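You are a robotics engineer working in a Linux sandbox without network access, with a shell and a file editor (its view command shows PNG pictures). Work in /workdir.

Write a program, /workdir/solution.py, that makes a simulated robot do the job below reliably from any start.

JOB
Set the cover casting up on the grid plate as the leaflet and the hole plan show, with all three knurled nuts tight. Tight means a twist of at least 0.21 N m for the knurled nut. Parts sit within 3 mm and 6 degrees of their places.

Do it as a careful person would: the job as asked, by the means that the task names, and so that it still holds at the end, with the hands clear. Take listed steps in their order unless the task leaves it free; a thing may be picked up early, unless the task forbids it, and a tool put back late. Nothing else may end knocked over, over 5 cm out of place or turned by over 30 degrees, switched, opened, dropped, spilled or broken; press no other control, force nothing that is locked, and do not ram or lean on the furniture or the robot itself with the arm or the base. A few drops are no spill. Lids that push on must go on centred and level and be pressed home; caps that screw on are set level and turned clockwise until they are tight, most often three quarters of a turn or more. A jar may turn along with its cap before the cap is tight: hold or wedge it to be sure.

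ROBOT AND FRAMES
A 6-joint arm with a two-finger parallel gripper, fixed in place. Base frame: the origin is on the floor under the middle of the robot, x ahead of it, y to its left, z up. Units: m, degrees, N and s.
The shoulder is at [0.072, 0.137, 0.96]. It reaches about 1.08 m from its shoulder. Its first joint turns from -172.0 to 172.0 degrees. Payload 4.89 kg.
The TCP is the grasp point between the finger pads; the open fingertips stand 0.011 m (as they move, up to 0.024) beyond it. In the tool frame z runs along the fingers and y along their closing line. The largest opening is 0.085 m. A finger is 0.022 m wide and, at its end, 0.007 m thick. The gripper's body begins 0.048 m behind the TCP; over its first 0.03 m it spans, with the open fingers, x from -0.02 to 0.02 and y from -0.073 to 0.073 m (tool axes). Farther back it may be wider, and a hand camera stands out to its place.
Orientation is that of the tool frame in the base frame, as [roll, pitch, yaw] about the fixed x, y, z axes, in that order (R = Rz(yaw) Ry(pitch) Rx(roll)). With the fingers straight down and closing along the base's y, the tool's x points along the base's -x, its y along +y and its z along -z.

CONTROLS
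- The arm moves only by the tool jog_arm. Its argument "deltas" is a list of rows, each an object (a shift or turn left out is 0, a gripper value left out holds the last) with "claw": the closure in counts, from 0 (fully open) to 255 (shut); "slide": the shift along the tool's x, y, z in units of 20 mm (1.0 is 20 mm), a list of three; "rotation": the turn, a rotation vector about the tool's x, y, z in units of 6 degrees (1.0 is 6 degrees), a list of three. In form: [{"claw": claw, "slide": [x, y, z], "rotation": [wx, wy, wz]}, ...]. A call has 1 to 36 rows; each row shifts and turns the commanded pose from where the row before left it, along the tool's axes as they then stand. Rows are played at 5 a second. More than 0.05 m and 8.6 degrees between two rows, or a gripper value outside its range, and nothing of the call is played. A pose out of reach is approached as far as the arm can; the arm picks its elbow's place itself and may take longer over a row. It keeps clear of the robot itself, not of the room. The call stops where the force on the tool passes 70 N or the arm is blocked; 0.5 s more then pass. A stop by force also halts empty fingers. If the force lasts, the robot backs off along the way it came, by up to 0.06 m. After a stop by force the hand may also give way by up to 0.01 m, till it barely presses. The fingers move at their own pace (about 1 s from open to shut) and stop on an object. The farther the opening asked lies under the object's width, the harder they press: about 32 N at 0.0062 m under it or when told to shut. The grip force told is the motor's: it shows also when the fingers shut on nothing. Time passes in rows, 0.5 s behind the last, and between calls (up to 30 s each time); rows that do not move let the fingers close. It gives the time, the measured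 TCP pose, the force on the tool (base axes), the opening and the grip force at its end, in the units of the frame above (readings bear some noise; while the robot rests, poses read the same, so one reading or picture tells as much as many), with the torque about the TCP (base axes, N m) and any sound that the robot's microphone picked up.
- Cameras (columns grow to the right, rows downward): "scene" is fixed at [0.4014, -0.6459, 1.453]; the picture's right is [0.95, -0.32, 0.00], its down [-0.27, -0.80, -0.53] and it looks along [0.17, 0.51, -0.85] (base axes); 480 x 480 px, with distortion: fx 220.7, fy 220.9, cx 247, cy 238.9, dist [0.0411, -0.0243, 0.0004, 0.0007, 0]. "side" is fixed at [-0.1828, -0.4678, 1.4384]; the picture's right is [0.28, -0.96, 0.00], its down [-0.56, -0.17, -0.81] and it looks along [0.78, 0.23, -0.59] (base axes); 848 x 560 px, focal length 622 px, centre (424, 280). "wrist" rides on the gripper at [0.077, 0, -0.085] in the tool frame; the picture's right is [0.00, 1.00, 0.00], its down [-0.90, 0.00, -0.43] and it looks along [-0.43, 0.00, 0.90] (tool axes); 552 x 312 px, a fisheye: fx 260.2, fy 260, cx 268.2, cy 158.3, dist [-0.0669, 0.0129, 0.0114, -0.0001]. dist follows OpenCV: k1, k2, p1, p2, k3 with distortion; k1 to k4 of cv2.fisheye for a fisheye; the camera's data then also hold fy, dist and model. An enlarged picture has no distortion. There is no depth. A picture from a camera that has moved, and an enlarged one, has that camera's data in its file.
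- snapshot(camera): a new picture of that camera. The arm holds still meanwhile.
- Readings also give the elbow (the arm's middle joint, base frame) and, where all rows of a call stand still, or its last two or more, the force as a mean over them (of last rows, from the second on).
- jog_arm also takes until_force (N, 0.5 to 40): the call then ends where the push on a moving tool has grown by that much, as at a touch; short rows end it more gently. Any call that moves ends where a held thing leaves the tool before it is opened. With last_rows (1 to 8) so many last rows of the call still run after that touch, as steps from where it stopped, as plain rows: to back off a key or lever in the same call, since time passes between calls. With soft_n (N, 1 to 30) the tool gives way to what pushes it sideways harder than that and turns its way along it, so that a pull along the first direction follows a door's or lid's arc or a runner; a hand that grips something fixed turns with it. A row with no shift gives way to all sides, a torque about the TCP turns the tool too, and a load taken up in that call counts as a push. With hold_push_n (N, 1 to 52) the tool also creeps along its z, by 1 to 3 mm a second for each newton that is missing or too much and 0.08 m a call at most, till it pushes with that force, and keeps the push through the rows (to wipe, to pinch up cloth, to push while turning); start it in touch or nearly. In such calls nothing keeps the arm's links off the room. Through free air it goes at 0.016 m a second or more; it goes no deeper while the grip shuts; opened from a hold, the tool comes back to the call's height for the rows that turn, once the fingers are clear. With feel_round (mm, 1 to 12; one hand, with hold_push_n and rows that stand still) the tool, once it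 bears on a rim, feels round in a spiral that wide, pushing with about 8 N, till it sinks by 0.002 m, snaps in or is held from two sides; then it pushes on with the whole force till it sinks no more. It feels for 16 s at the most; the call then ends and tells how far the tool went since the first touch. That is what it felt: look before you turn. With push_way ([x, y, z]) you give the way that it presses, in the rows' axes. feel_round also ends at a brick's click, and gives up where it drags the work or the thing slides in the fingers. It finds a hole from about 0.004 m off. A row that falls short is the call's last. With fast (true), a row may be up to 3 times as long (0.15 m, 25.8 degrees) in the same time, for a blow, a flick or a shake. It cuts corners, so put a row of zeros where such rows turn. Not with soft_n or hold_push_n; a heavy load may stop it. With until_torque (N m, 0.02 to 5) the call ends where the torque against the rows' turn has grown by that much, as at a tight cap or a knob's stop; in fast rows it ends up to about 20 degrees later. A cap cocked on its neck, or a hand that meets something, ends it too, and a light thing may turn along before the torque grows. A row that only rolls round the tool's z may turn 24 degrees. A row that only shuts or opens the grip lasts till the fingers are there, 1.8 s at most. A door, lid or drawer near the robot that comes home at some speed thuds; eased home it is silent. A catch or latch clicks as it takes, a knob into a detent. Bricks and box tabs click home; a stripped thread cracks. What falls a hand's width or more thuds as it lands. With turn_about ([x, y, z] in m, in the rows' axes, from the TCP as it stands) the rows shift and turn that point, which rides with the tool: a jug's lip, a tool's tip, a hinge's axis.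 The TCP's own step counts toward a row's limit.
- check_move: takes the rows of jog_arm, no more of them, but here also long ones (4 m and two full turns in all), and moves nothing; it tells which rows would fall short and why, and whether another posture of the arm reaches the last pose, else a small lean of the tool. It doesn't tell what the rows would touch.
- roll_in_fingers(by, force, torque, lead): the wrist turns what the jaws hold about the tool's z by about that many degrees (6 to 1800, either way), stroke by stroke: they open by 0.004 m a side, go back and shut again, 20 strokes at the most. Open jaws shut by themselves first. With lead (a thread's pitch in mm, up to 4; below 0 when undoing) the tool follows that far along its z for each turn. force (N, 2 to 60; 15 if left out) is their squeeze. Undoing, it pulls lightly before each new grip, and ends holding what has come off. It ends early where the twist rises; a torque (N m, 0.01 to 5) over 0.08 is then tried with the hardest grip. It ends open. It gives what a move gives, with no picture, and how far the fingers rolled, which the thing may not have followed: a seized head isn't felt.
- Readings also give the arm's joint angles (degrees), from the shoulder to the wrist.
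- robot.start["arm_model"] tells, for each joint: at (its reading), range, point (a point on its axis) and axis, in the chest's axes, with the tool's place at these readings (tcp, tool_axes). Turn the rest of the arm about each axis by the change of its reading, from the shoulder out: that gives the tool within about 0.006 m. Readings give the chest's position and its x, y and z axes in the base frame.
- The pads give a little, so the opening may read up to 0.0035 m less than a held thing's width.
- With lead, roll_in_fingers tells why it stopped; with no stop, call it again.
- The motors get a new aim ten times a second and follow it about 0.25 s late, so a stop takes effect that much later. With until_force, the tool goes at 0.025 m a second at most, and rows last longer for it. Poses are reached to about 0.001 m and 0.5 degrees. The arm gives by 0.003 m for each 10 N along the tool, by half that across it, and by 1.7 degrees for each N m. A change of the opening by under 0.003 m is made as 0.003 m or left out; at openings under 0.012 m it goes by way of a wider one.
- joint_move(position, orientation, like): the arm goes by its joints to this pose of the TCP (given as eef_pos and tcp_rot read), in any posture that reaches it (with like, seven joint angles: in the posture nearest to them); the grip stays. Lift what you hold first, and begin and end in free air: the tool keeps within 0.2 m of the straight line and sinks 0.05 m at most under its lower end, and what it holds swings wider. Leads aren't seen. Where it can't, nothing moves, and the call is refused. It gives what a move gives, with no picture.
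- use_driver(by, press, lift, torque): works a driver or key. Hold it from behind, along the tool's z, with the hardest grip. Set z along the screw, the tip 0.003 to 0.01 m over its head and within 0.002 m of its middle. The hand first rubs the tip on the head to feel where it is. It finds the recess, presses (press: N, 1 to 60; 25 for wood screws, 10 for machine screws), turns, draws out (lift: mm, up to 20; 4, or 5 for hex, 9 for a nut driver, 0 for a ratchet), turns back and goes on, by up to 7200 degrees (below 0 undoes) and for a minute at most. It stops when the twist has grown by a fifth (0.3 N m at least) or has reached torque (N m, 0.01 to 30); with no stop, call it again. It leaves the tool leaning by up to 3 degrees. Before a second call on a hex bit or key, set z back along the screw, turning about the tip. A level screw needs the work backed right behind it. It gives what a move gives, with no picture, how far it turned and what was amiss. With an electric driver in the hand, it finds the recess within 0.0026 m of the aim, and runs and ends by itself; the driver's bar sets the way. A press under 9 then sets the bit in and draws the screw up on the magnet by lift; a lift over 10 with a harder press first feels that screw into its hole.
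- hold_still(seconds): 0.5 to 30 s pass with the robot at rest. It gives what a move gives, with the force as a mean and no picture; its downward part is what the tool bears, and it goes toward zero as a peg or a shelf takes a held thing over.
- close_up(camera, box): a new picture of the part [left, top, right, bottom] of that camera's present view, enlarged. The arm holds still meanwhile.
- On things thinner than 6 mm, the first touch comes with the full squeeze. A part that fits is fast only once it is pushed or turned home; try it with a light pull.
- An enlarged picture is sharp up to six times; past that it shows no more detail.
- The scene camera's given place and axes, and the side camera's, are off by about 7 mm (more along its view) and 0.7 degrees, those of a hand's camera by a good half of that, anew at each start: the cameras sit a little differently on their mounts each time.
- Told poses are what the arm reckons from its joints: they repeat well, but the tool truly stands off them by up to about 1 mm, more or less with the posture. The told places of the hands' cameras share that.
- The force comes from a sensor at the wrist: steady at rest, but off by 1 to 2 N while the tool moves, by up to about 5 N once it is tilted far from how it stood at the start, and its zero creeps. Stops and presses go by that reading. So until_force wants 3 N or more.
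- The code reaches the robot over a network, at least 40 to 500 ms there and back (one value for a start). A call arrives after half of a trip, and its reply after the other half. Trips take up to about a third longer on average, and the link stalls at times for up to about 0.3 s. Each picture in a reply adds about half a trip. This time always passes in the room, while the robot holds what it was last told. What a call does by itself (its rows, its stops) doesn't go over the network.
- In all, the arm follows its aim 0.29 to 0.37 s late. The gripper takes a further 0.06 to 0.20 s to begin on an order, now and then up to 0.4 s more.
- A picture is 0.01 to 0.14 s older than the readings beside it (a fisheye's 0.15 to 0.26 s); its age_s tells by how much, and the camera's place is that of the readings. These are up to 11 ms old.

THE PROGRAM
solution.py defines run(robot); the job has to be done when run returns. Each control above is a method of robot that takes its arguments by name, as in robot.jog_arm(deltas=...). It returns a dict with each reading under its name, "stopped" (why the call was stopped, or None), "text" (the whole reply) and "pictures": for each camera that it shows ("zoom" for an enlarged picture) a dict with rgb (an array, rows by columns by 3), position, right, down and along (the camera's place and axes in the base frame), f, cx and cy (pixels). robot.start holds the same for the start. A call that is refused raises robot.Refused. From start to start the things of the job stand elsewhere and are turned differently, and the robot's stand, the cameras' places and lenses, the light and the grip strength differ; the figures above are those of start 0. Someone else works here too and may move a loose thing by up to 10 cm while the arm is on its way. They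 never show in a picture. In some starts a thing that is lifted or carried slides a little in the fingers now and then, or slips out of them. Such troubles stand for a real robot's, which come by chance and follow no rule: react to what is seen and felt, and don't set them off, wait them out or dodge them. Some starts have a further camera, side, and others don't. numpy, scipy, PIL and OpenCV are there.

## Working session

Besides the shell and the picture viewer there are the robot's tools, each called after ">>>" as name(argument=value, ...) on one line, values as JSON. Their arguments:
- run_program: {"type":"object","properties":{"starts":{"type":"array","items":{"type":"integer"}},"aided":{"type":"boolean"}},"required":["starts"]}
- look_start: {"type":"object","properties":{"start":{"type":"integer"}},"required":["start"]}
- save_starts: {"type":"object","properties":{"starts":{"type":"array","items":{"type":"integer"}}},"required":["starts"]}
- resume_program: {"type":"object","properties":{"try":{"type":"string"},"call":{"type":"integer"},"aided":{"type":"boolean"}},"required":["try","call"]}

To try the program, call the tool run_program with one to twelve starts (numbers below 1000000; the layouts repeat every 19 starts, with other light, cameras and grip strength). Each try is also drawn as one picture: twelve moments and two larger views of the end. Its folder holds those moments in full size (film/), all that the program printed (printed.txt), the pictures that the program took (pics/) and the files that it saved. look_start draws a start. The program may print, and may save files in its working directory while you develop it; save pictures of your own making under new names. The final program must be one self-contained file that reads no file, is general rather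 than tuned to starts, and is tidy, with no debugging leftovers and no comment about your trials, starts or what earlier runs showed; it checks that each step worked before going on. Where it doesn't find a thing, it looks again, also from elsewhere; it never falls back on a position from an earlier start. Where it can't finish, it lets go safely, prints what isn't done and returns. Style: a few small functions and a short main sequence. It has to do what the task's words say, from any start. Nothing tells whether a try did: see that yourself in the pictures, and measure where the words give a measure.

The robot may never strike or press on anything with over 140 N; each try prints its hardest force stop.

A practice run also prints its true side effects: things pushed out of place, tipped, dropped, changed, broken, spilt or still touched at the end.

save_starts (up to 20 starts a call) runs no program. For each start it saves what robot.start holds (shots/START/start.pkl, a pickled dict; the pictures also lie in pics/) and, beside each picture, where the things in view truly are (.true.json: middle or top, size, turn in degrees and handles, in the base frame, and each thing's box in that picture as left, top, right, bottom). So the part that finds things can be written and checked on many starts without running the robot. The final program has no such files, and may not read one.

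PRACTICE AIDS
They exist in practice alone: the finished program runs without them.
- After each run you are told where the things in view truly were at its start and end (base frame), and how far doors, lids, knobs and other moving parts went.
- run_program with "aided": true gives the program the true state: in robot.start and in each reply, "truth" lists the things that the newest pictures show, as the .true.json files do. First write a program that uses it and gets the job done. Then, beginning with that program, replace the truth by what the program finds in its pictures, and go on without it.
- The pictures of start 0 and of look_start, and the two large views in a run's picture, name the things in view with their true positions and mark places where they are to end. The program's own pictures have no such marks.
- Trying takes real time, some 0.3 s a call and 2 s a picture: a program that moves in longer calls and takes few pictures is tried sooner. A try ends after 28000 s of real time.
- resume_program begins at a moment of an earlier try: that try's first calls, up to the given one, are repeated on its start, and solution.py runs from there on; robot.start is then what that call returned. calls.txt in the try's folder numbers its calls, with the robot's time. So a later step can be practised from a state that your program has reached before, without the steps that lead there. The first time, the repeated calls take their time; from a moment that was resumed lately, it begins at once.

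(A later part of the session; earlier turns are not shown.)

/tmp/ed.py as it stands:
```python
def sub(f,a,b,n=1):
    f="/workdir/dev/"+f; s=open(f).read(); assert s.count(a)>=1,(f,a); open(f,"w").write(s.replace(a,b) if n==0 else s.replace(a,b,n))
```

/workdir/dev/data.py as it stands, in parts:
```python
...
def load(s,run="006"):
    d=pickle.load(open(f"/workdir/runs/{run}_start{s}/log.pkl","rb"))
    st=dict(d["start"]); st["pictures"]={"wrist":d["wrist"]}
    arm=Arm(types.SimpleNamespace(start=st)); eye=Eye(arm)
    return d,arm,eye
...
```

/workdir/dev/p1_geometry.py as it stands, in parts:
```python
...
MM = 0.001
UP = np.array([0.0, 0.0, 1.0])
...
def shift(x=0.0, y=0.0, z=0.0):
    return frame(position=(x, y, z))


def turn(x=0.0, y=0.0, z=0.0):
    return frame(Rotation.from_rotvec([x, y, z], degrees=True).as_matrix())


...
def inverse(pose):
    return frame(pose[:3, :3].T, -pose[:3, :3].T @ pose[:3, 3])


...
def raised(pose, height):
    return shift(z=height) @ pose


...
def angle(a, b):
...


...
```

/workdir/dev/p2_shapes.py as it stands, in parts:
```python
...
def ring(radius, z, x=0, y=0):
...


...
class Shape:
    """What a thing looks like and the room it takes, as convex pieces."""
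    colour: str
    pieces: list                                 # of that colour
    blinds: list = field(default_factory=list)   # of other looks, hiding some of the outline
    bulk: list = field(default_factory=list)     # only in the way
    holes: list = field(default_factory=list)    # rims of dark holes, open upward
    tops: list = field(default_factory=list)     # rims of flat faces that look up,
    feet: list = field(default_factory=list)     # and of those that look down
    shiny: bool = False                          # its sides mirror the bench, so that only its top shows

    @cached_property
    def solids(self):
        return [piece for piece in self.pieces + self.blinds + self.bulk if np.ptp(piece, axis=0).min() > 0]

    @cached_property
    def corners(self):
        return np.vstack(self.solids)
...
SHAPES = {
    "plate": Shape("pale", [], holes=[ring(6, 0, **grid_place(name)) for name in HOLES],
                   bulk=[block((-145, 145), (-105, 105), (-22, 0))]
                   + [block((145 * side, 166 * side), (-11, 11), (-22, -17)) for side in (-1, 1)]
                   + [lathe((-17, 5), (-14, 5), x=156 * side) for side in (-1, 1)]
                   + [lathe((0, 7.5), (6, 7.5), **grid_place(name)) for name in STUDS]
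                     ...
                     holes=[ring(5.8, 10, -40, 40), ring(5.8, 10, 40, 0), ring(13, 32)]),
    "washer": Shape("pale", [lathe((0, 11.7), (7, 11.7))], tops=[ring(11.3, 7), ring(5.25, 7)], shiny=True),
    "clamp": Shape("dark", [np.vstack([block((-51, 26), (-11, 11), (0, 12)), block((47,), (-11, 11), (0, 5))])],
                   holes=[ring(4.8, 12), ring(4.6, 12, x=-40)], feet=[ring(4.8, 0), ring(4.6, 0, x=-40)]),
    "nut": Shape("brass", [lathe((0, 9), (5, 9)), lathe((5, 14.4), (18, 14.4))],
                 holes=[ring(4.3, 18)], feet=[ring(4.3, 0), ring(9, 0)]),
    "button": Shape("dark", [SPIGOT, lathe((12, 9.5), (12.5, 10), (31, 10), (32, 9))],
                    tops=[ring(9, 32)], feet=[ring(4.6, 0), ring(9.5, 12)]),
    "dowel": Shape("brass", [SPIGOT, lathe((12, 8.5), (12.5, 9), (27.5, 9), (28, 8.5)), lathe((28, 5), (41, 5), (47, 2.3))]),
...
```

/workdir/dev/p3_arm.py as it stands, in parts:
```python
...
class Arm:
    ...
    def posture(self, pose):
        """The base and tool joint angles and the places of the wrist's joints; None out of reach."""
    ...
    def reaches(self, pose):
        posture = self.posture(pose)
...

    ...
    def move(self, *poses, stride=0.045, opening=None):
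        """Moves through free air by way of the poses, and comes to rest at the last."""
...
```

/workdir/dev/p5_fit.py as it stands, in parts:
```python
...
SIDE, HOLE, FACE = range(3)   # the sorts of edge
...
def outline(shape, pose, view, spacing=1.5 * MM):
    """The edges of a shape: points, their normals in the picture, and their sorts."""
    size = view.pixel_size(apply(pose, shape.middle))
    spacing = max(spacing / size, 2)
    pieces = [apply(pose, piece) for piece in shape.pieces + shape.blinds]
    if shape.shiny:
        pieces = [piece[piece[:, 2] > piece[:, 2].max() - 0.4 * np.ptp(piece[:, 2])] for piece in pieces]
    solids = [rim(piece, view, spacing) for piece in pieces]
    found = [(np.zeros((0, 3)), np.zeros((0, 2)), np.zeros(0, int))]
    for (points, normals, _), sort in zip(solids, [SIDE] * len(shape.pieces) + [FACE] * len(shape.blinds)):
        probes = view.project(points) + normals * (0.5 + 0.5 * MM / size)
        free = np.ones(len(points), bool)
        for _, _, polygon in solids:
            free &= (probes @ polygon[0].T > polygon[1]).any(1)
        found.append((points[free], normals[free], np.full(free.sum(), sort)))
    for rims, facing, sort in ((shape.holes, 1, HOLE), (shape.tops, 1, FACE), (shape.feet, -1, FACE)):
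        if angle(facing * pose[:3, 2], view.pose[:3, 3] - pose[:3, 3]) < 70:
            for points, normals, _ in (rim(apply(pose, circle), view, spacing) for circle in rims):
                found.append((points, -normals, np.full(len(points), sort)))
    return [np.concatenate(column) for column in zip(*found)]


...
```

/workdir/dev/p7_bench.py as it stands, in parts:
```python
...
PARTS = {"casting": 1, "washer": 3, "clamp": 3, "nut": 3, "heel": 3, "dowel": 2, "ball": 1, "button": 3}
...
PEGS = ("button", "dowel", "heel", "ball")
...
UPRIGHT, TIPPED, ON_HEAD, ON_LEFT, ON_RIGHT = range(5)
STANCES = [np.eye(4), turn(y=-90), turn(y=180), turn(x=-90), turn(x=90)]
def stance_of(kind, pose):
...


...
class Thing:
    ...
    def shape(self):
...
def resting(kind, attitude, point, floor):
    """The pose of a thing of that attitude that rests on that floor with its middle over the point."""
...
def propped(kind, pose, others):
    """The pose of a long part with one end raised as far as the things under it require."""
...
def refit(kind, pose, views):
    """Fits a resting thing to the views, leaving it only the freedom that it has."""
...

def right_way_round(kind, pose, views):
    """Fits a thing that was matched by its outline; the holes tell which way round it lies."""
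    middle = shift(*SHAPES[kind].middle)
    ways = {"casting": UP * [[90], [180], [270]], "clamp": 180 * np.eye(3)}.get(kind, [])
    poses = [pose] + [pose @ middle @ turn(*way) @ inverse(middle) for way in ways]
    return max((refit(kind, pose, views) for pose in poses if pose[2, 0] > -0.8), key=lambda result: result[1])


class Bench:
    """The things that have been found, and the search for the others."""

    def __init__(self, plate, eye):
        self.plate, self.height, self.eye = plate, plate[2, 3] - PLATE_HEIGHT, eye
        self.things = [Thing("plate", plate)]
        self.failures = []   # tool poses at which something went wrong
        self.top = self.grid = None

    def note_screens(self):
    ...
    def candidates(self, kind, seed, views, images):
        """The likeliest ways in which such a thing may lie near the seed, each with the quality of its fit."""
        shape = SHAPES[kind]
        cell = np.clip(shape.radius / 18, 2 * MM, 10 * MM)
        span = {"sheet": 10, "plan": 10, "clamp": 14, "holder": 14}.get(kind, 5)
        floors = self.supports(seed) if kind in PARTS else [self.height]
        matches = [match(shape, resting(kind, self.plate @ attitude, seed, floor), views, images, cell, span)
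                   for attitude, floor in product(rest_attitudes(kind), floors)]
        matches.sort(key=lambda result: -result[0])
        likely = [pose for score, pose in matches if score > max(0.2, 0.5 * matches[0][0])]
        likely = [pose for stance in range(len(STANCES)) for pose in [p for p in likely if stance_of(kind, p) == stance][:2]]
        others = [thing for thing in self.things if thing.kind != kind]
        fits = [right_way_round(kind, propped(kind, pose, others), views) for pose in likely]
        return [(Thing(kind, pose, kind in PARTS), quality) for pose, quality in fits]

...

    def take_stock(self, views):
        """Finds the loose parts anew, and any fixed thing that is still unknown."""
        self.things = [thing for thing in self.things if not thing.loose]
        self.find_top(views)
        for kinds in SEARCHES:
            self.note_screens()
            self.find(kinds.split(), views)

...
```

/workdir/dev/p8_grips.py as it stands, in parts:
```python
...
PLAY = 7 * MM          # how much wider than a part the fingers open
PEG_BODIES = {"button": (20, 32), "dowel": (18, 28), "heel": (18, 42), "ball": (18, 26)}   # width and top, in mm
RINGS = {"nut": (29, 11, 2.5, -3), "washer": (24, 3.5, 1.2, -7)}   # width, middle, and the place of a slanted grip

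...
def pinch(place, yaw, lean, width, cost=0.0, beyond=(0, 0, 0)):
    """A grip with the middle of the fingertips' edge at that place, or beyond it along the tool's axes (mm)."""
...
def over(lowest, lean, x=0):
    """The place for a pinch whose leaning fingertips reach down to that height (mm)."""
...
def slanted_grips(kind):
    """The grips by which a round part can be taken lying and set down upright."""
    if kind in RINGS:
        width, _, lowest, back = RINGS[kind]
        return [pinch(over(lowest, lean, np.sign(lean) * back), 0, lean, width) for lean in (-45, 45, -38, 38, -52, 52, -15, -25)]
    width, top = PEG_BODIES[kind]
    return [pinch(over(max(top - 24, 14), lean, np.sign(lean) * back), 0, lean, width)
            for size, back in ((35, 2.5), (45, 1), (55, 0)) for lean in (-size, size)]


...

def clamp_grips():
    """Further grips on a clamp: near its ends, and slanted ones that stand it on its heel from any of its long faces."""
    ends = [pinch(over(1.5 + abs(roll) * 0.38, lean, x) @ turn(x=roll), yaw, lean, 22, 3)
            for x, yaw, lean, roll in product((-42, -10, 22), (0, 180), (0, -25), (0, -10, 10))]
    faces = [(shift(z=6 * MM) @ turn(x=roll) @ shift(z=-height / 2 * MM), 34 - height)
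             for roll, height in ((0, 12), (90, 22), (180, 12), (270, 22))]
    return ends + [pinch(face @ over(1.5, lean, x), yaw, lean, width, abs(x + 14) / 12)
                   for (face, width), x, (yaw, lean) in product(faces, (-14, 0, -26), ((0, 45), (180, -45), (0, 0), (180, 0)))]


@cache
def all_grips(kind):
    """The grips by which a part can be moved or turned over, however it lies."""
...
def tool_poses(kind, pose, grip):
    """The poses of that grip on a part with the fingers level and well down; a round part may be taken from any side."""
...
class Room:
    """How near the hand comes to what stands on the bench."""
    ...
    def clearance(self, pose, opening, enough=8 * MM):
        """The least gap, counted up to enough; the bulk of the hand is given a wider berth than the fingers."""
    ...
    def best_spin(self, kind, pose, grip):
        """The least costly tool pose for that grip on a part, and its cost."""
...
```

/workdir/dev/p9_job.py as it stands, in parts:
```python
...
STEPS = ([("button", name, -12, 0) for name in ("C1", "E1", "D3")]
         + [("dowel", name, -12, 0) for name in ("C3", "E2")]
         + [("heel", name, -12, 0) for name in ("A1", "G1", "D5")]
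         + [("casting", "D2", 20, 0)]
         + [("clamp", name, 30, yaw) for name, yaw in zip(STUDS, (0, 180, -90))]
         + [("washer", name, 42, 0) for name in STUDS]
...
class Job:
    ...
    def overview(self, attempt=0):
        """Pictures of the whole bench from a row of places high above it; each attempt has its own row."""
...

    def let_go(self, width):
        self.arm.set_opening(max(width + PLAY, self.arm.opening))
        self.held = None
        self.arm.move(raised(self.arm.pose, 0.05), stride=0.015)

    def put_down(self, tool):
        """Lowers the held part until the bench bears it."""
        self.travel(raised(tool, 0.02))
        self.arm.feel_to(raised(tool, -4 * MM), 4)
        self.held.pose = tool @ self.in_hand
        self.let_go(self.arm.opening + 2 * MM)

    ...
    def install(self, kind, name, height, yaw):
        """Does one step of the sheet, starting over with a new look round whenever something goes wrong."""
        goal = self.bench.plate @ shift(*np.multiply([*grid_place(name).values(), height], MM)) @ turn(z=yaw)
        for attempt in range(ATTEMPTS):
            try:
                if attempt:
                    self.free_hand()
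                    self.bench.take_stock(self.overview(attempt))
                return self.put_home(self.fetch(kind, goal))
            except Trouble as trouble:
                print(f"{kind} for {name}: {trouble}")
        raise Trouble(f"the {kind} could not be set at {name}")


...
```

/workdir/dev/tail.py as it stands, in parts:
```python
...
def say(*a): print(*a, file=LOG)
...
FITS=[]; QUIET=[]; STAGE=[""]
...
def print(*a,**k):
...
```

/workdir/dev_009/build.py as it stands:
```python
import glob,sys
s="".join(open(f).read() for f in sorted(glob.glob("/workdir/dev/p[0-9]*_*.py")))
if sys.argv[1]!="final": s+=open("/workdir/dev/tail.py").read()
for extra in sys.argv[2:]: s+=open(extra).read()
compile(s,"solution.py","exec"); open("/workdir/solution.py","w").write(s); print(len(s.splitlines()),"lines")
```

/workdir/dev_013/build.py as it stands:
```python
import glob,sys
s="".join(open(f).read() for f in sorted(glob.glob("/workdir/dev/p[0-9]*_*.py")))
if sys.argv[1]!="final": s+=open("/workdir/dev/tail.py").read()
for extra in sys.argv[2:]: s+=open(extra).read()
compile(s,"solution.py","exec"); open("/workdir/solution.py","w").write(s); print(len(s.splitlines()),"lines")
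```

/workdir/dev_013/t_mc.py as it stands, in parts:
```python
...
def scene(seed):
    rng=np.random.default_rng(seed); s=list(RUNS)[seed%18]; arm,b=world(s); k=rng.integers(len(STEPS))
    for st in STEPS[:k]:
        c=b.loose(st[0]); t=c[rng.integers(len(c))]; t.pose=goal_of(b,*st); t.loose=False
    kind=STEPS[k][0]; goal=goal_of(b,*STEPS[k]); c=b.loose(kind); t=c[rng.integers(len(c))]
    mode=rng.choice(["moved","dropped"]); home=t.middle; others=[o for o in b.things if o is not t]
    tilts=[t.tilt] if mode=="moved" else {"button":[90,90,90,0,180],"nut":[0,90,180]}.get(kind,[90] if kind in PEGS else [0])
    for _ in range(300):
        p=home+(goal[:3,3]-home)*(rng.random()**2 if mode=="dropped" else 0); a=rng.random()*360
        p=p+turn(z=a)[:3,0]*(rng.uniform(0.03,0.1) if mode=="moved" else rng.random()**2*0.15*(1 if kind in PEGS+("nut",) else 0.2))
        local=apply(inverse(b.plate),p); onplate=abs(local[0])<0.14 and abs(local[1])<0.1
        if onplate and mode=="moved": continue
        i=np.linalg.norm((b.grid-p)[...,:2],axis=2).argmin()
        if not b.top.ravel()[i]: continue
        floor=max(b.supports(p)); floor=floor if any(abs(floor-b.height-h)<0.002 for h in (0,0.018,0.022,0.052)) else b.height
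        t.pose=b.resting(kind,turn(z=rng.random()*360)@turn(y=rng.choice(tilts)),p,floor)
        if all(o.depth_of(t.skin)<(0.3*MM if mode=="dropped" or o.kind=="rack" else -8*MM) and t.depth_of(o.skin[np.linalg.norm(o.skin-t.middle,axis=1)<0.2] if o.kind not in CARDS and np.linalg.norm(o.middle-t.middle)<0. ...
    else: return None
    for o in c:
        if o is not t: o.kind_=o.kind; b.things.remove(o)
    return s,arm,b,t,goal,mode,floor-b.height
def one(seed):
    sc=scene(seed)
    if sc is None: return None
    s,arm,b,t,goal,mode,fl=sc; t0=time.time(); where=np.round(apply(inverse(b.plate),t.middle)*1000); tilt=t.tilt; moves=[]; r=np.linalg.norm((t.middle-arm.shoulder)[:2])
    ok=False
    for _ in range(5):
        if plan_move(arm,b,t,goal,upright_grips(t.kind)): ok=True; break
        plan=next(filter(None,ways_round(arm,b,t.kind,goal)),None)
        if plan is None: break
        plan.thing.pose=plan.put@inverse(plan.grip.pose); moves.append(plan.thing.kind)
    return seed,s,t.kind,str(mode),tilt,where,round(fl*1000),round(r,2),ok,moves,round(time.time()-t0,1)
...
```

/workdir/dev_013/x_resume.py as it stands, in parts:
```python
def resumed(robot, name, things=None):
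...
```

View /workdir/v/a.jpg

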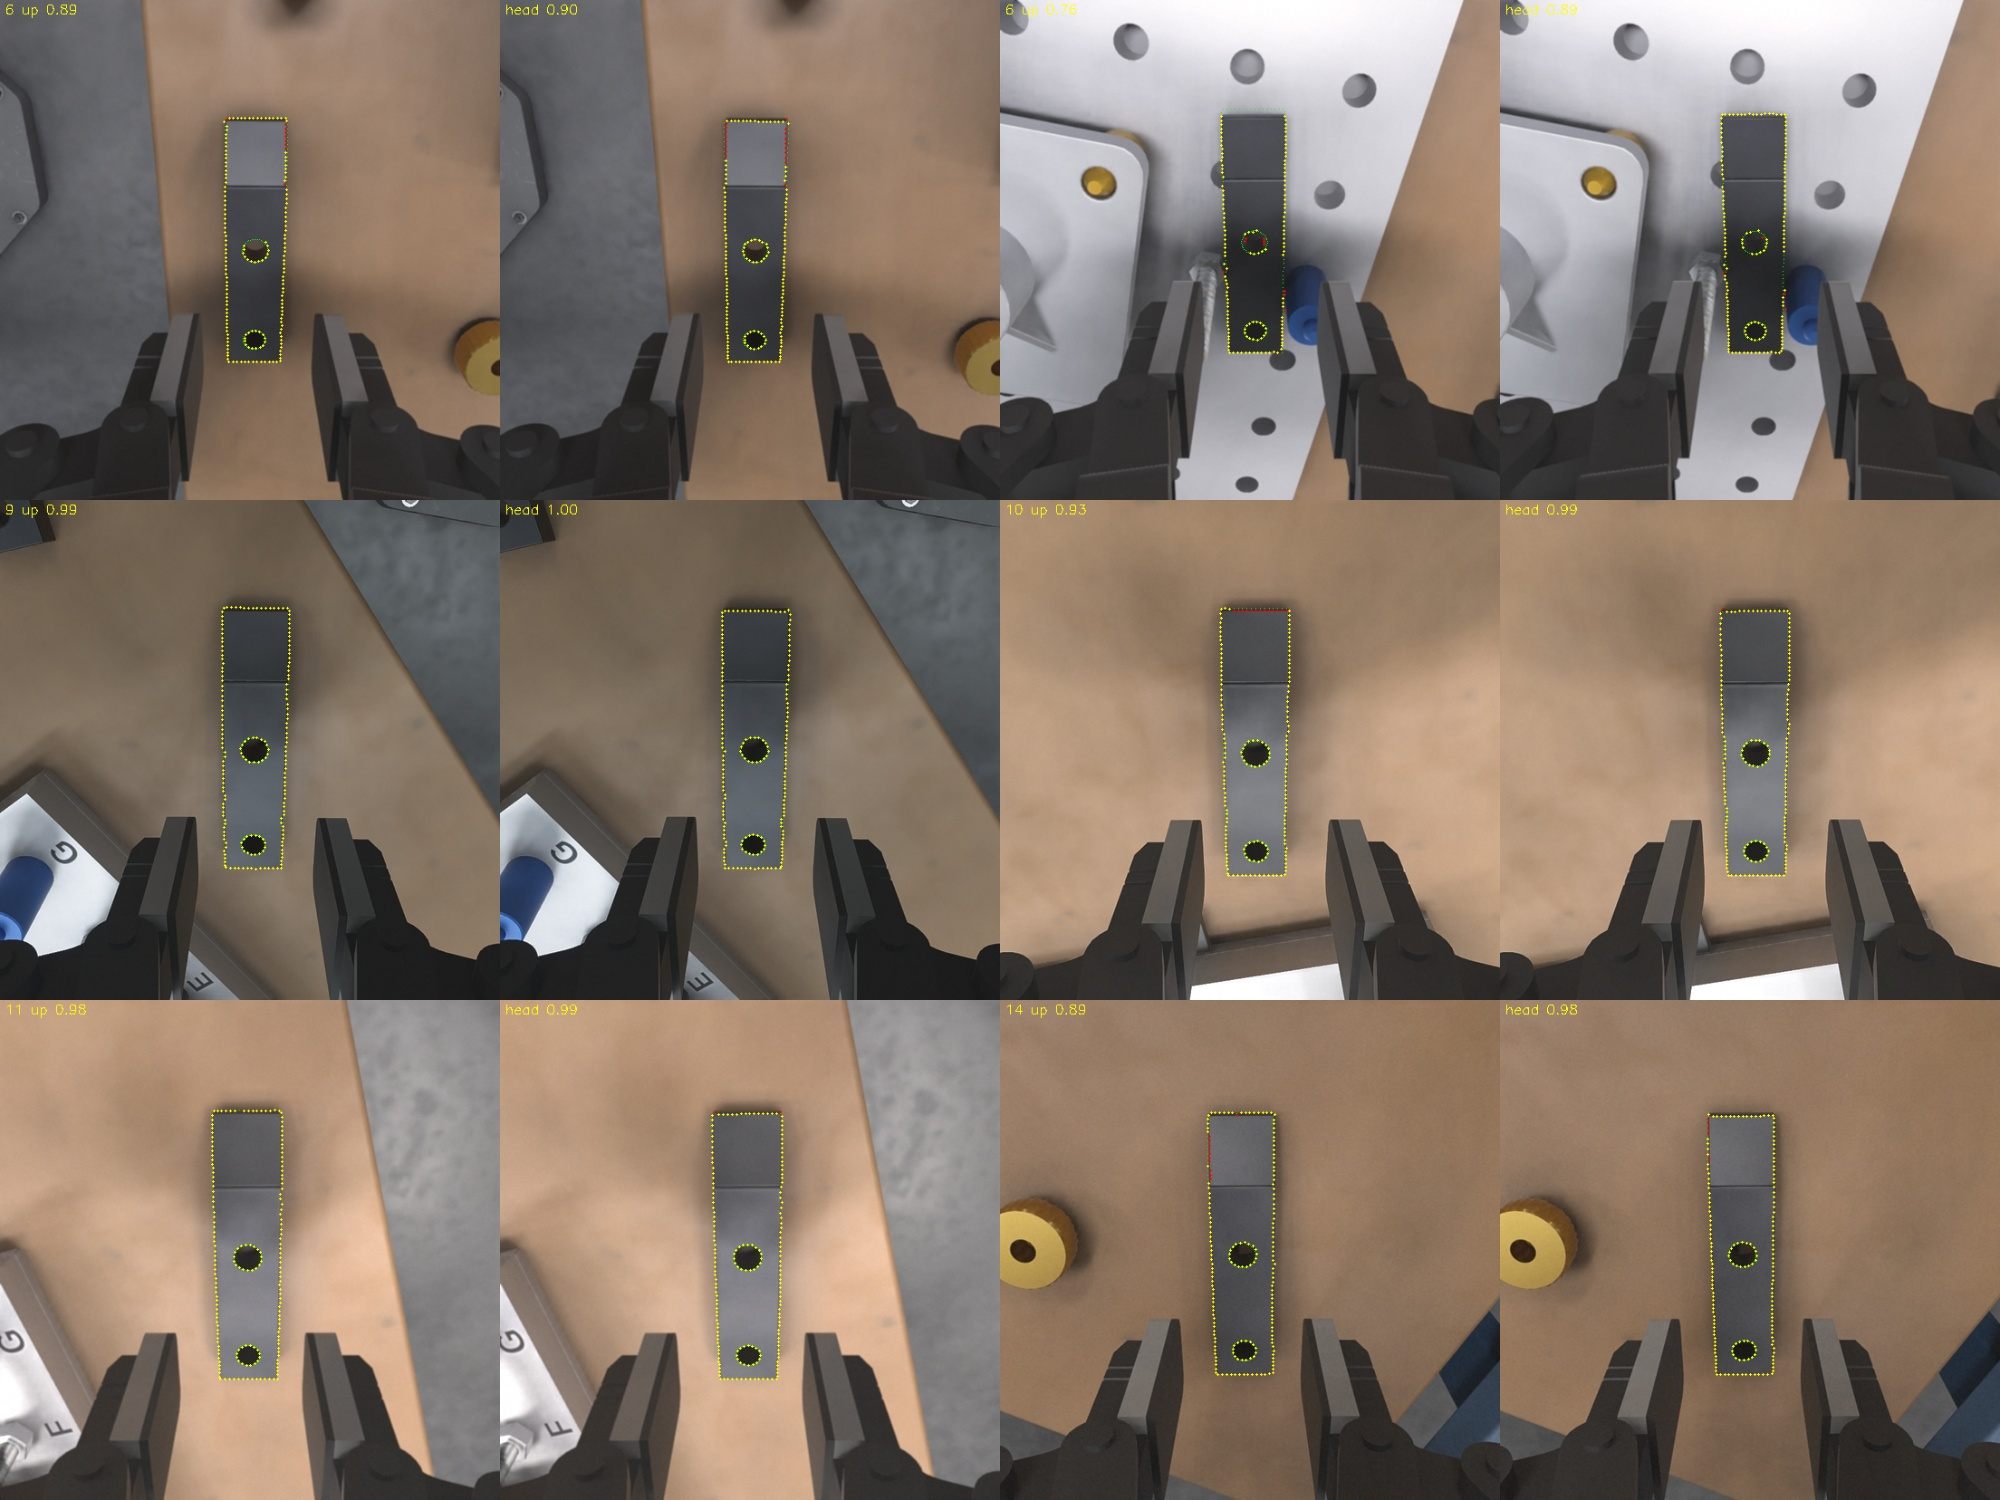

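```bash
cd /workdir/dev; cat > /tmp/e3.py <<'E'
exec(open("/tmp/ed.py").read())
sub("p2_shapes.py",'''    holes: list = field(default_factory=list)    # rims of dark holes, open upward
    tops: list = field(default_factory=list)     # rims of flat faces that look up,
    feet: list = field(default_factory=list)     # and of those that look down
''','''    holes: list = field(default_factory=list)    # rims of dark holes and of flat faces;
    rims: list = field(default_factory=list)     # each shows from the side on which it runs anticlockwise
''')
sub("p2_shapes.py","tops=[ring(11.3, 7), ring(5.25, 7)]","rims=[ring(11.3, 7), ring(5.25, 7)]")
sub("p2_shapes.py","holes=[ring(4.8, 12), ring(4.6, 12, x=-40)], feet=[ring(4.8, 0), ring(4.6, 0, x=-40)]),","holes=[ring(4.8, 12), ring(4.6, 12, x=-40), ring(4.8, 0)[::-1], ring(4.6, 0, x=-40)[::-1]]),")
sub("p2_shapes.py","feet=[ring(4.3, 0), ring(9, 0)]","rims=[ring(4.3, 0)[::-1], ring(9, 0)[::-1]]")
sub("p2_shapes.py","tops=[ring(9, 32)], feet=[ring(4.6, 0), ring(9.5, 12)]","rims=[ring(9, 32), ring(4.6, 0)[::-1], ring(9.5, 12)[::-1]]")
sub("p5_fit.py",'''    for rims, facing, sort in ((shape.holes, 1, HOLE), (shape.tops, 1, FACE), (shape.feet, -1, FACE)):
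        if angle(facing * pose[:3, 2], view.pose[:3, 3] - pose[:3, 3]) < 70:
            for points, normals, _ in (rim(apply(pose, circle), view, spacing) for circle in rims):
                found.append((points, -normals, np.full(len(points), sort)))
''','''    for circle, sort in zip(shape.holes + shape.rims, [HOLE] * len(shape.holes) + [FACE] * len(shape.rims)):
        if angle(np.sign(circle[1, 1] - circle[0, 1]) * pose[:3, 2], view.pose[:3, 3] - pose[:3, 3]) < 70:
            points, normals, _ = rim(apply(pose, circle), view, spacing)
            found.append((points, -normals, np.full(len(points), sort)))
''')
E
python3 /tmp/e3.py; python3 - <<'E'
exec(open("/workdir/dev/data.py").read())
r=ring(5,0); print(r[:2]*1000, r[::-1][:2]*1000)
E
python3 t_flip.py
```

```text
[[5.         0.         0.        ]
 [4.92403877 0.86824089 0.        ]] [[ 4.92403877 -0.86824089  0.        ]
 [ 4.6984631  -1.71010072  0.        ]]
54 q [0.86 0.9  0.97] margins [-0.02 -0.02  0.    0.02  0.02  0.02  0.02  0.02  0.03  0.03  0.03  0.03
  0.03  0.03  0.03  0.04  0.04  0.04  0.05  0.05  0.05  0.05  0.05  0.06
  0.06  0.06  0.06  0.06  0.06  0.06  0.06  0.07  0.07  0.07  0.08  0.08
  0.08  0.08  0.08  0.08  0.08  0.08  0.08  0.09  0.09  0.09  0.1   0.1
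  0.1   0.1   0.11  0.11  0.11  0.11]
32 q [0.76 0.89 0.96] margins [-0.08 -0.08 -0.06 -0.01 -0.01 -0.01  0.    0.01  0.01  0.02  0.02  0.03
  0.04  0.04  0.05  0.05  0.07  0.08  0.08  0.08  0.08  0.09  0.09  0.09
  0.09  0.09  0.09  0.09  0.1   0.1   0.1   0.11]
```

```bash
cd /workdir/dev; cat > /tmp/e4.py <<'E'
exec(open("/tmp/ed.py").read())
s=open("p7_bench.py").read(); a=s.index("def right_way_round"); b=s.index("class Bench")
s=s[:a]+'''def right_way_round(kind, pose, views, may_be_over):
    """Fits a thing that was matched by its outline; the holes and the nose tell which way round it lies."""
    middle = shift(*SHAPES[kind].middle)
    ways = {"casting": UP * [[90], [180], [270]], "clamp": 180 * np.eye(3)}.get(kind, [])
    doubt = {ON_HEAD: 0.03 if may_be_over else 1} if kind == "clamp" else {}
    poses = [pose] + [pose @ middle @ turn(*way) @ inverse(middle) for way in ways]
    fits = [refit(kind, pose, views) for pose in poses if pose[2, 0] > -0.8]
    return max(fits, key=lambda result: result[1] - doubt.get(stance_of(kind, result[0]), 0))


'''+s[b:]
open("p7_bench.py","w").write(s)
sub("p7_bench.py","propped(kind, pose, others), views) for","propped(kind, pose, others), views, kind == self.lost and len(views) > 1) for")
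sub("p7_bench.py","        self.top = self.grid = None\n","        self.lost = None     # the kind of part that may have fallen\n        self.top = self.grid = None\n")
sub("p7_bench.py",'''    def take_stock(self, views):
        """Finds the loose parts anew, and any fixed thing that is still unknown."""
        self.things = [thing for thing in self.things if not thing.loose]
''','''    def take_stock(self, views, lost=None):
        """Finds the loose parts anew, and any fixed thing that is still unknown."""
        self.things, self.lost = [thing for thing in self.things if not thing.loose], lost
''')
sub("p9_job.py","take_stock(self.overview(attempt))","take_stock(self.overview(attempt), lost=kind)")
sub("p9_job.py",'''    def let_go(self, width):''','''    def let_go(self, width, rise=0.05):''')
sub("p9_job.py","self.arm.move(raised(self.arm.pose, 0.05), stride=0.015)","self.arm.move(raised(self.arm.pose, rise), stride=0.015)")
sub("p9_job.py","self.let_go(self.arm.opening + 2 * MM)","self.let_go(self.arm.opening + 2 * MM, rise=0.075)")
sub("t_mc.py",'''tilts=[t.tilt] if mode=="moved" else {"button":[90,90,90,0,180],"nut":[0,90,180]}.get(kind,[90] if kind in PEGS else [0])''','''tilts=[t.stance] if mode=="moved" else {"button":[1,1,1,0,2],"nut":[0,1,2],"washer":[0,1],"clamp":[0,2,3,4]}.get(kind,[1] if kind in PEGS else [0])''')
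sub("t_mc.py","t.pose=b.resting(kind,turn(z=rng.random()*360)@turn(y=rng.choice(tilts)),p,floor)","t.pose=resting(kind,turn(z=rng.random()*360)@STANCES[rng.choice(tilts)],p,floor)")
sub("t_mc.py","tilt=t.tilt;","tilt=int(t.stance);")
E
python3 /tmp/e4.py; python3 - <<'E'
exec(open("/workdir/dev/data.py").read())
M=shift(*SHAPES["clamp"].middle); FL=M@turn(x=180)@inverse(M)
for s in (6,13):
    th=pickle.load(open(f"/tmp/bench{s}.pkl","rb")); th=[(k,p@FL if k=="clamp" and stance_of(k,p)==2 else p,l) for k,p,l in th]; pickle.dump(th,open(f"/tmp/bench{s}.pkl","wb"))
E
time timeout 560 python3 t_mc.py "range(400)"
```

```text
real	9m20.013s
user	0m0.361s
sys	0m0.090s
```

```bash
cd /workdir/dev; pkill -f t_mc.py; cat > /tmp/mc2.py <<'E'
exec(open("t_mc.py").read().split('if __name__')[0])
import signal
def al(*a): raise TimeoutError
signal.signal(signal.SIGALRM,al)
for seed in eval(sys.argv[1]):
    signal.alarm(40)
    try: r=one(seed)
    except TimeoutError:
        sc=scene(seed); r=("TIMEOUT",seed,sc[0],sc[3].kind,sc[3].stance,np.round(apply(inverse(sc[2].plate),sc[3].middle)*1000))
    signal.alarm(0)
    if r and (r[0]=="TIMEOUT" or r[10]>2 or not r[8]): print(r,flush=True)
E
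(timeout 280 python3 /tmp/mc2.py "range(0,150,2)" > /tmp/a.txt &  timeout 280 python3 /tmp/mc2.py "range(1,150,2)" > /tmp/b.txt; wait); cat /tmp/a.txt /tmp/b.txt
```

```text
(12, 11, 'clamp', 'dropped', 2, array([ 306., -171.,  -16.]), 0, np.float64(0.5), False, ['washer', 'washer'], 5.4)
(26, 6, 'nut', 'dropped', 1, array([221., -98.,  -8.]), 0, np.float64(0.67), True, ['nut', 'nut'], 7.5)
(32, 13, 'nut', 'dropped', 2, array([315.,   4., -13.]), 0, np.float64(0.81), True, ['nut', 'nut'], 14.8)
(36, 0, 'heel', 'dropped', 1, array([-97.,  77.,   9.]), 22, np.float64(0.8), True, ['heel'], 2.5)
(46, 9, 'clamp', 'dropped', 3, array([ 57., -78.,  41.]), 52, np.float64(0.49), True, ['clamp', 'clamp', 'clamp'], 2.3)
(60, 15, 'dowel', 'dropped', 1, array([-44.,  47.,   9.]), 22, np.float64(0.79), True, ['dowel'], 3.4)
(68, 13, 'clamp', 'dropped', 3, array([-53., -77.,  41.]), 52, np.float64(0.62), True, ['clamp', 'clamp', 'clamp'], 2.1)
(74, 2, 'dowel', 'dropped', 1, array([-224.,   23.,    5.]), 18, np.float64(0.74), True, ['ball', 'dowel'], 7.5)
('TIMEOUT', 90, 0, 'washer', np.int64(1), array([  1., -97.,  42.]))
('TIMEOUT', 100, 9, 'washer', np.int64(1), array([126., -17.,  12.]))
(116, 6, 'dowel', 'moved', 0, array([-314.,  151.,    2.]), 0, np.float64(1.08), False, [], 0.2)
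('TIMEOUT', 130, 5, 'washer', np.int64(1), array([309., -44., -11.]))
(132, 15, 'nut', 'dropped', 1, array([112., -49.,  14.]), 22, np.float64(0.67), True, ['nut', 'nut'], 5.6)
(148, 5, 'button', 'dropped', 2, array([-345.,  -38.,   12.]), 18, np.float64(0.73), True, ['button'], 2.7)
(7, 3, 'nut', 'dropped', 1, array([361., 111.,  -7.]), 0, np.float64(0.8), True, ['nut', 'nut'], 4.8)
(13, 12, 'nut', 'dropped', 1, array([375., 136.,  -8.]), 0, np.float64(0.78), True, ['nut', 'nut'], 4.1)
(15, 14, 'nut', 'dropped', 2, array([ 277., -220.,  -13.]), 0, np.float64(0.4), True, ['nut', 'nut'], 9.4)
(21, 4, 'heel', 'dropped', 1, array([-156.,  -87.,  -13.]), 0, np.float64(0.66), True, ['heel'], 3.1)
(33, 14, 'nut', 'dropped', 2, array([ 154., -123.,  -13.]), 0, np.float64(0.49), True, ['nut', 'nut'], 9.2)
(37, 1, 'dowel', 'moved', 0, array([-394.,  -10.,    1.]), 0, np.float64(0.82), True, [], 2.3)
('TIMEOUT', 41, 8, 'washer', np.int64(1), array([301., -61., -10.]))
(47, 10, 'button', 'dropped', 2, array([-277.,  118.,   -6.]), 0, np.float64(0.89), True, ['button'], 2.3)
(49, 12, 'button', 'dropped', 1, array([-217.,   77.,  -12.]), 0, np.float64(0.78), True, ['button'], 2.5)
(55, 1, 'ball', 'dropped', 1, array([ 68., 100.,   9.]), 22, np.float64(0.72), True, ['ball'], 18.9)
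('TIMEOUT', 67, 12, 'washer', np.int64(1), array([ 313., -128.,  -11.]))
(77, 8, 'button', 'dropped', 2, array([-63.,  48.,  16.]), 22, np.float64(0.69), True, ['button'], 4.2)
('TIMEOUT', 85, 12, 'washer', np.int64(1), array([164., -79., -11.]))
(99, 7, 'ball', 'dropped', 1, array([17., 87.,  9.]), 22, np.float64(0.71), True, ['ball'], 5.5)
(101, 10, 'heel', 'dropped', 1, array([  24., -146.,  -13.]), 0, np.float64(0.53), True, ['heel'], 2.2)
```

```bash
cd /workdir/dev; python3 - <<'E'
exec(open("/tmp/ed.py").read())
sub("p8_grips.py","(24, 3.5, 1.2, -7)","(24, 3.5, 1.2, -4.5)")
sub("p8_grips.py","-38, 38, -52, 52, -15, -25","-38, 38, -55, 55, -15, -25")
E
cat > /tmp/mc3.py <<'E'
exec(open("t_mc.py").read().split('if __name__')[0])
for seed in (90,100,130,41,67,85): print(one(seed),flush=True)
s,arm,b,t,goal,mode,fl=scene(12)
room=Room(arm,b,without=t); print(t.pose[:3,0].round(2),(inverse(b.plate)@t.pose)[:3,0].round(2))
for g in all_grips("clamp"):
    for tool in tool_poses("clamp",t.pose,g): print(round(angle(tool[:3,2],-UP)),arm.reaches(tool),arm.posture(tool) and np.round(arm.posture(tool)[:2]),round(room.clearance(tool,g.width+PLAY)*1000,1),room.best_spin("clamp",t.pose,g)[0])
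E
timeout 500 python3 /tmp/mc3.py
```

```text
(90, 0, 'washer', 'dropped', 1, array([  1., -97.,  42.]), 52, np.float64(0.6), True, ['washer'], 1.1)
(100, 9, 'washer', 'dropped', 1, array([126., -17.,  12.]), 22, np.float64(0.55), True, ['washer'], 1.1)
(130, 5, 'washer', 'dropped', 1, array([309., -44., -11.]), 0, np.float64(0.54), True, ['washer', 'washer'], 6.2)
(41, 8, 'washer', 'dropped', 1, array([301., -61., -10.]), 0, np.float64(0.5), True, ['washer', 'washer'], 3.8)
(67, 12, 'washer', 'dropped', 1, array([ 313., -128.,  -11.]), 0, np.float64(0.51), True, ['washer', 'washer'], 17.6)
(85, 12, 'washer', 'dropped', 1, array([164., -79., -11.]), 0, np.float64(0.53), True, ['washer', 'washer'], 15.5)
[-0.9   0.44 -0.  ] [ 0.32 -0.95 -0.  ]
45 False None -1000.0 inf
45 False None -1000.0 inf
0 True [-65. 141.] 0.0 inf
0 True [-65. -39.] 0.0 inf
45 False None -1000.0 inf
45 False None -1000.0 inf
0 True [-66. 140.] 0.0 inf
0 True [-66. -40.] 0.0 inf
45 False None -1000.0 inf
45 False None -1000.0 inf
0 True [-64. 142.] 0.6 inf
0 True [-64. -38.] 0.6 inf
```

```bash
cd /workdir/dev; python3 - <<'E'
s=open("p8_grips.py").read(); a=s.index("def clamp_grips"); b=s.index("@cache")
s=s[:a]+'''def clamp_grips():
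    """Grips on a clamp that rests on any of its long faces; the most slanted ones can stand it on its heel."""
    faces = [(shift(z=6 * MM) @ turn(x=over_by) @ shift(z=-height / 2 * MM), 34 - height)
             for over_by, height in ((0, 12), (90, 22), (180, 12), (270, 22))]
    slants = (0, 0), (180, 0), (0, -25), (180, -25), (0, 45), (180, -45)
    return [pinch(face @ over(1.5 + abs(roll) * 0.38, lean, x) @ turn(x=roll), yaw, lean, width, abs(x + 12) / 12 + abs(roll) / 4)
            for (face, width), x, (yaw, lean), roll in product(faces, (-12, 0, -26, -42, 22), slants, (0, -10, 10))]


'''+s[b:]
open("p8_grips.py","w").write(s)
E
cat x_resume.py x_tight.py; grep -n "TEST DROP" ../runs/013_start{0,2,12,16}/log.txt | tail -30; sed -n 225,232p ../runs/013_start2/calls.txt
```

```text
def resumed(robot, name, things=None):
    import types
    d=pickle.load(open(f"/workdir/runs/{name}/log.pkl","rb")); st=dict(d["start"]); st["pictures"]={"wrist":d["wrist"]}
    rec=Rec(robot); now=robot.start; rec.start=st; job=Job(rec); job.arm.reading=now; rec.last=now
    job.eye.correction=d["correction"]; job.eye.balance=d["balance"]; job.bench=Bench(d["things"][0][1],job.eye)
    job.bench.things=[Thing(*t) for t in (things or d["things"])]; job.bench.note_screens()
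    return job,rec,d

def AFTER(job):
    arm=job.arm
    for nut in [t for t in job.bench.things if t.kind=="nut" and not t.loose]:
        grip=upright_grips("nut")[0]; tool=Room(arm,job.bench,without=nut).best_spin("nut",nut.pose,grip)[1]
        job.travel(raised(tool,0.04),0.036); arm.feel_to(tool,5,4*MM); arm.set_opening(0); a=arm.pose; t0=arm.reading["torque"][2]; out=[]
        for _ in range(8):
            arm.jog([{"rotation":[0,0,0.6/6]}]+PAUSE); tq=arm.reading["torque"][2]-t0
            out.append((round(float(rotation_vector(inverse(a)@arm.pose)[2]),1),round(tq,2)))
            if abs(tq)>0.26: break
        print("twist test",out); job.let_go(0.029)
../runs/013_start0/log.txt:132:PRINT heel for A1: TEST DROP at row 1
../runs/013_start0/log.txt:279:PRINT clamp for D4: TEST DROP at row 3
../runs/013_start0/log.txt:319:PRINT washer for B1: TEST DROP at row 2
../runs/013_start0/log.txt:359:PRINT washer for F1: TEST DROP at row 0
../runs/013_start2/log.txt:23:PRINT button for C1: TEST DROP at row 3
../runs/013_start2/log.txt:257:PRINT clamp for B1: TEST DROP at row 2
../runs/013_start2/log.txt:297:PRINT clamp for F1: TEST DROP at row 2
../runs/013_start12/log.txt:66:PRINT button for D3: TEST DROP at row 0
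../runs/013_start12/log.txt:144:PRINT dowel for E2: TEST DROP at row 4
../runs/013_start12/log.txt:222:PRINT heel for G1: TEST DROP at row 0
../runs/013_start12/log.txt:306:PRINT clamp for B1: TEST DROP at row 0
../runs/013_start12/log.txt:367:PRINT clamp for D4: TEST DROP at row 0
../runs/013_start12/log.txt:407:PRINT washer for B1: TEST DROP at row 3
../runs/013_start12/log.txt:447:PRINT washer for F1: TEST DROP at row 4
../runs/013_start12/log.txt:487:PRINT washer for D4: TEST DROP at row 1
../runs/013_start12/log.txt:554:PRINT nut for F1: TEST DROP at row 0
../runs/013_start12/log.txt:627:PRINT ball for G5: TEST DROP at row 2
../runs/013_start16/log.txt:240:PRINT clamp for B1: TEST DROP at row 1
../runs/013_start16/log.txt:301:PRINT clamp for D4: TEST DROP at row 4
225 547.0 s jog_arm
226 550.8 s jog_arm
227 552.3 s jog_arm
228 554.5 s jog_arm
229 557.2 s jog_arm
230 560.8 s jog_arm
231 561.2 s close_up
232 563.8 s jog_arm
```

```bash
cd /workdir/dev; cat > x_go.py <<'E'

def run(robot):
    import glob
    def gap(name):
        ts=[float(l.split()[1]) for l in open(f"/workdir/runs/{name}/calls.txt") if l.split()[0].isdigit() and int(l.split()[0])==RESUME[name]]
        return abs(ts[0]-robot.start["t"])
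    name=min(RESUME,key=gap); job,rec,d=resumed(robot,name); print(name)
    try:
        job.bench.take_stock(job.overview(1),lost=STEPS[sum(not t.loose and t.kind in PARTS for t in job.bench.things)][0])
        done=sum(not t.loose and t.kind in PARTS for t in job.bench.things)
        for st in STEPS[done:done+1]: job.install(*st)
        print("done")
    except Exception: say(traceback.format_exc()); print(traceback.format_exc()[-600:])
    pickle.dump(dict(pics=rec.pics,fits=FITS,start=d["start"],wrist=d["wrist"],correction=d["correction"],balance=d["balance"],things=[(t.kind,t.pose,t.loose) for t in job.bench.things]),open("log.pkl","wb"))
RESUME={"013_start0":313,"013_start2":259,"013_start16":244,"013_start12":500}
E
python3 build.py dev x_resume.py x_go.py; for a in 0:313 2:259 16:244 12:500; do grep "^${a#*:} " ../runs/013_start${a%:*}/calls.txt; done; (timeout 3000 python3 t_mc.py "range(400)" > /tmp/mc.txt 2>&1 &)
```

```text
1495 lines
313 636.9 s jog_arm
259 630.5 s close_up
244 579.9 s close_up
500 1502.3 s jog_arm
```

>>> resume_program(try="013_start2", call=259)

```text
start 2: the program ran to its end; ended at 856 s after 68 calls; force stops 0; side effects: none; picture: runs/014_start2/film.png
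truly, at the start (base frame, m): rest button middle [0.857, -0.169, 0.756], turned 101.0 degrees; rest button middle [0.621, -0.029, 0.756], turned -44.0 degrees; rest button middle [0.469, -0.239, 0.756], turned 52.0 degrees; bullet dowel middle [0.826, -0.257, 0.763], turned 117.0 degrees; bullet dowel middle [0.763, 0.007, 0.763], turned 132.0 degrees; heel post middle [0.652, -0.145, 0.764], turned 79.0 degrees; heel post middle [0.572, -0.139, 0.764], turned 112.0 degrees; heel post middle [0.745, -0.171, 0.764], turned 132.0 degrees; probe ball post middle [0.776, -0.199, 0.766], turned -9.0 degrees; cover casting middle [0.478, -0.547, 0.756], turned -110.0 degrees; strap clamp middle [0.108, -0.553, 0.746], turned -141.0 degrees; thick washer middle [0.255, -0.46, 0.755], turned -135.0 degrees; strap clamp middle [0.386, -0.417, 0.746], turned -46.0 degrees; thick washer middle [0.291, -0.494, 0.755], turned -138.0 degrees; strap clamp middle [0.428, -0.683, 0.746], turned -9.0 degrees; thick washer middle [0.325, -0.53, 0.755], turned -135.0 degrees
truly, at the end (base frame, m): rest button middle [0.52, -0.293, 0.766], turned 10.0 degrees; rest button middle [0.604, -0.321, 0.766], turned 101.0 degrees; rest button middle [0.577, -0.237, 0.766], turned 112.0 degrees; bullet dowel middle [0.633, -0.294, 0.773], turned 102.0 degrees; bullet dowel middle [0.548, -0.322, 0.773], turned 146.0 degrees; heel post middle [0.661, -0.378, 0.774], turned 19.0 degrees; heel post middle [0.633, -0.18, 0.774], turned 172.0 degrees; heel post middle [0.463, -0.35, 0.774], turned 58.0 degrees; probe ball post middle [0.776, -0.199, 0.766], turned -9.0 degrees; cover casting middle [0.576, -0.294, 0.798], turned -135.0 degrees; strap clamp middle [0.607, -0.207, 0.798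], turned 45.0 degrees; thick washer middle [0.255, -0.46, 0.755], turned -135.0 degrees; strap clamp middle [0.634, -0.352, 0.798], turned -45.0 degrees; thick washer middle [0.291, -0.494, 0.755], turned -138.0 degrees; strap clamp middle [0.49, -0.322, 0.798], turned -135.0 degrees; thick washer middle [0.325, -0.53, 0.755], turned -135.0 degrees
013_start2
clamp for D4: the fingers did not get round it
done
```

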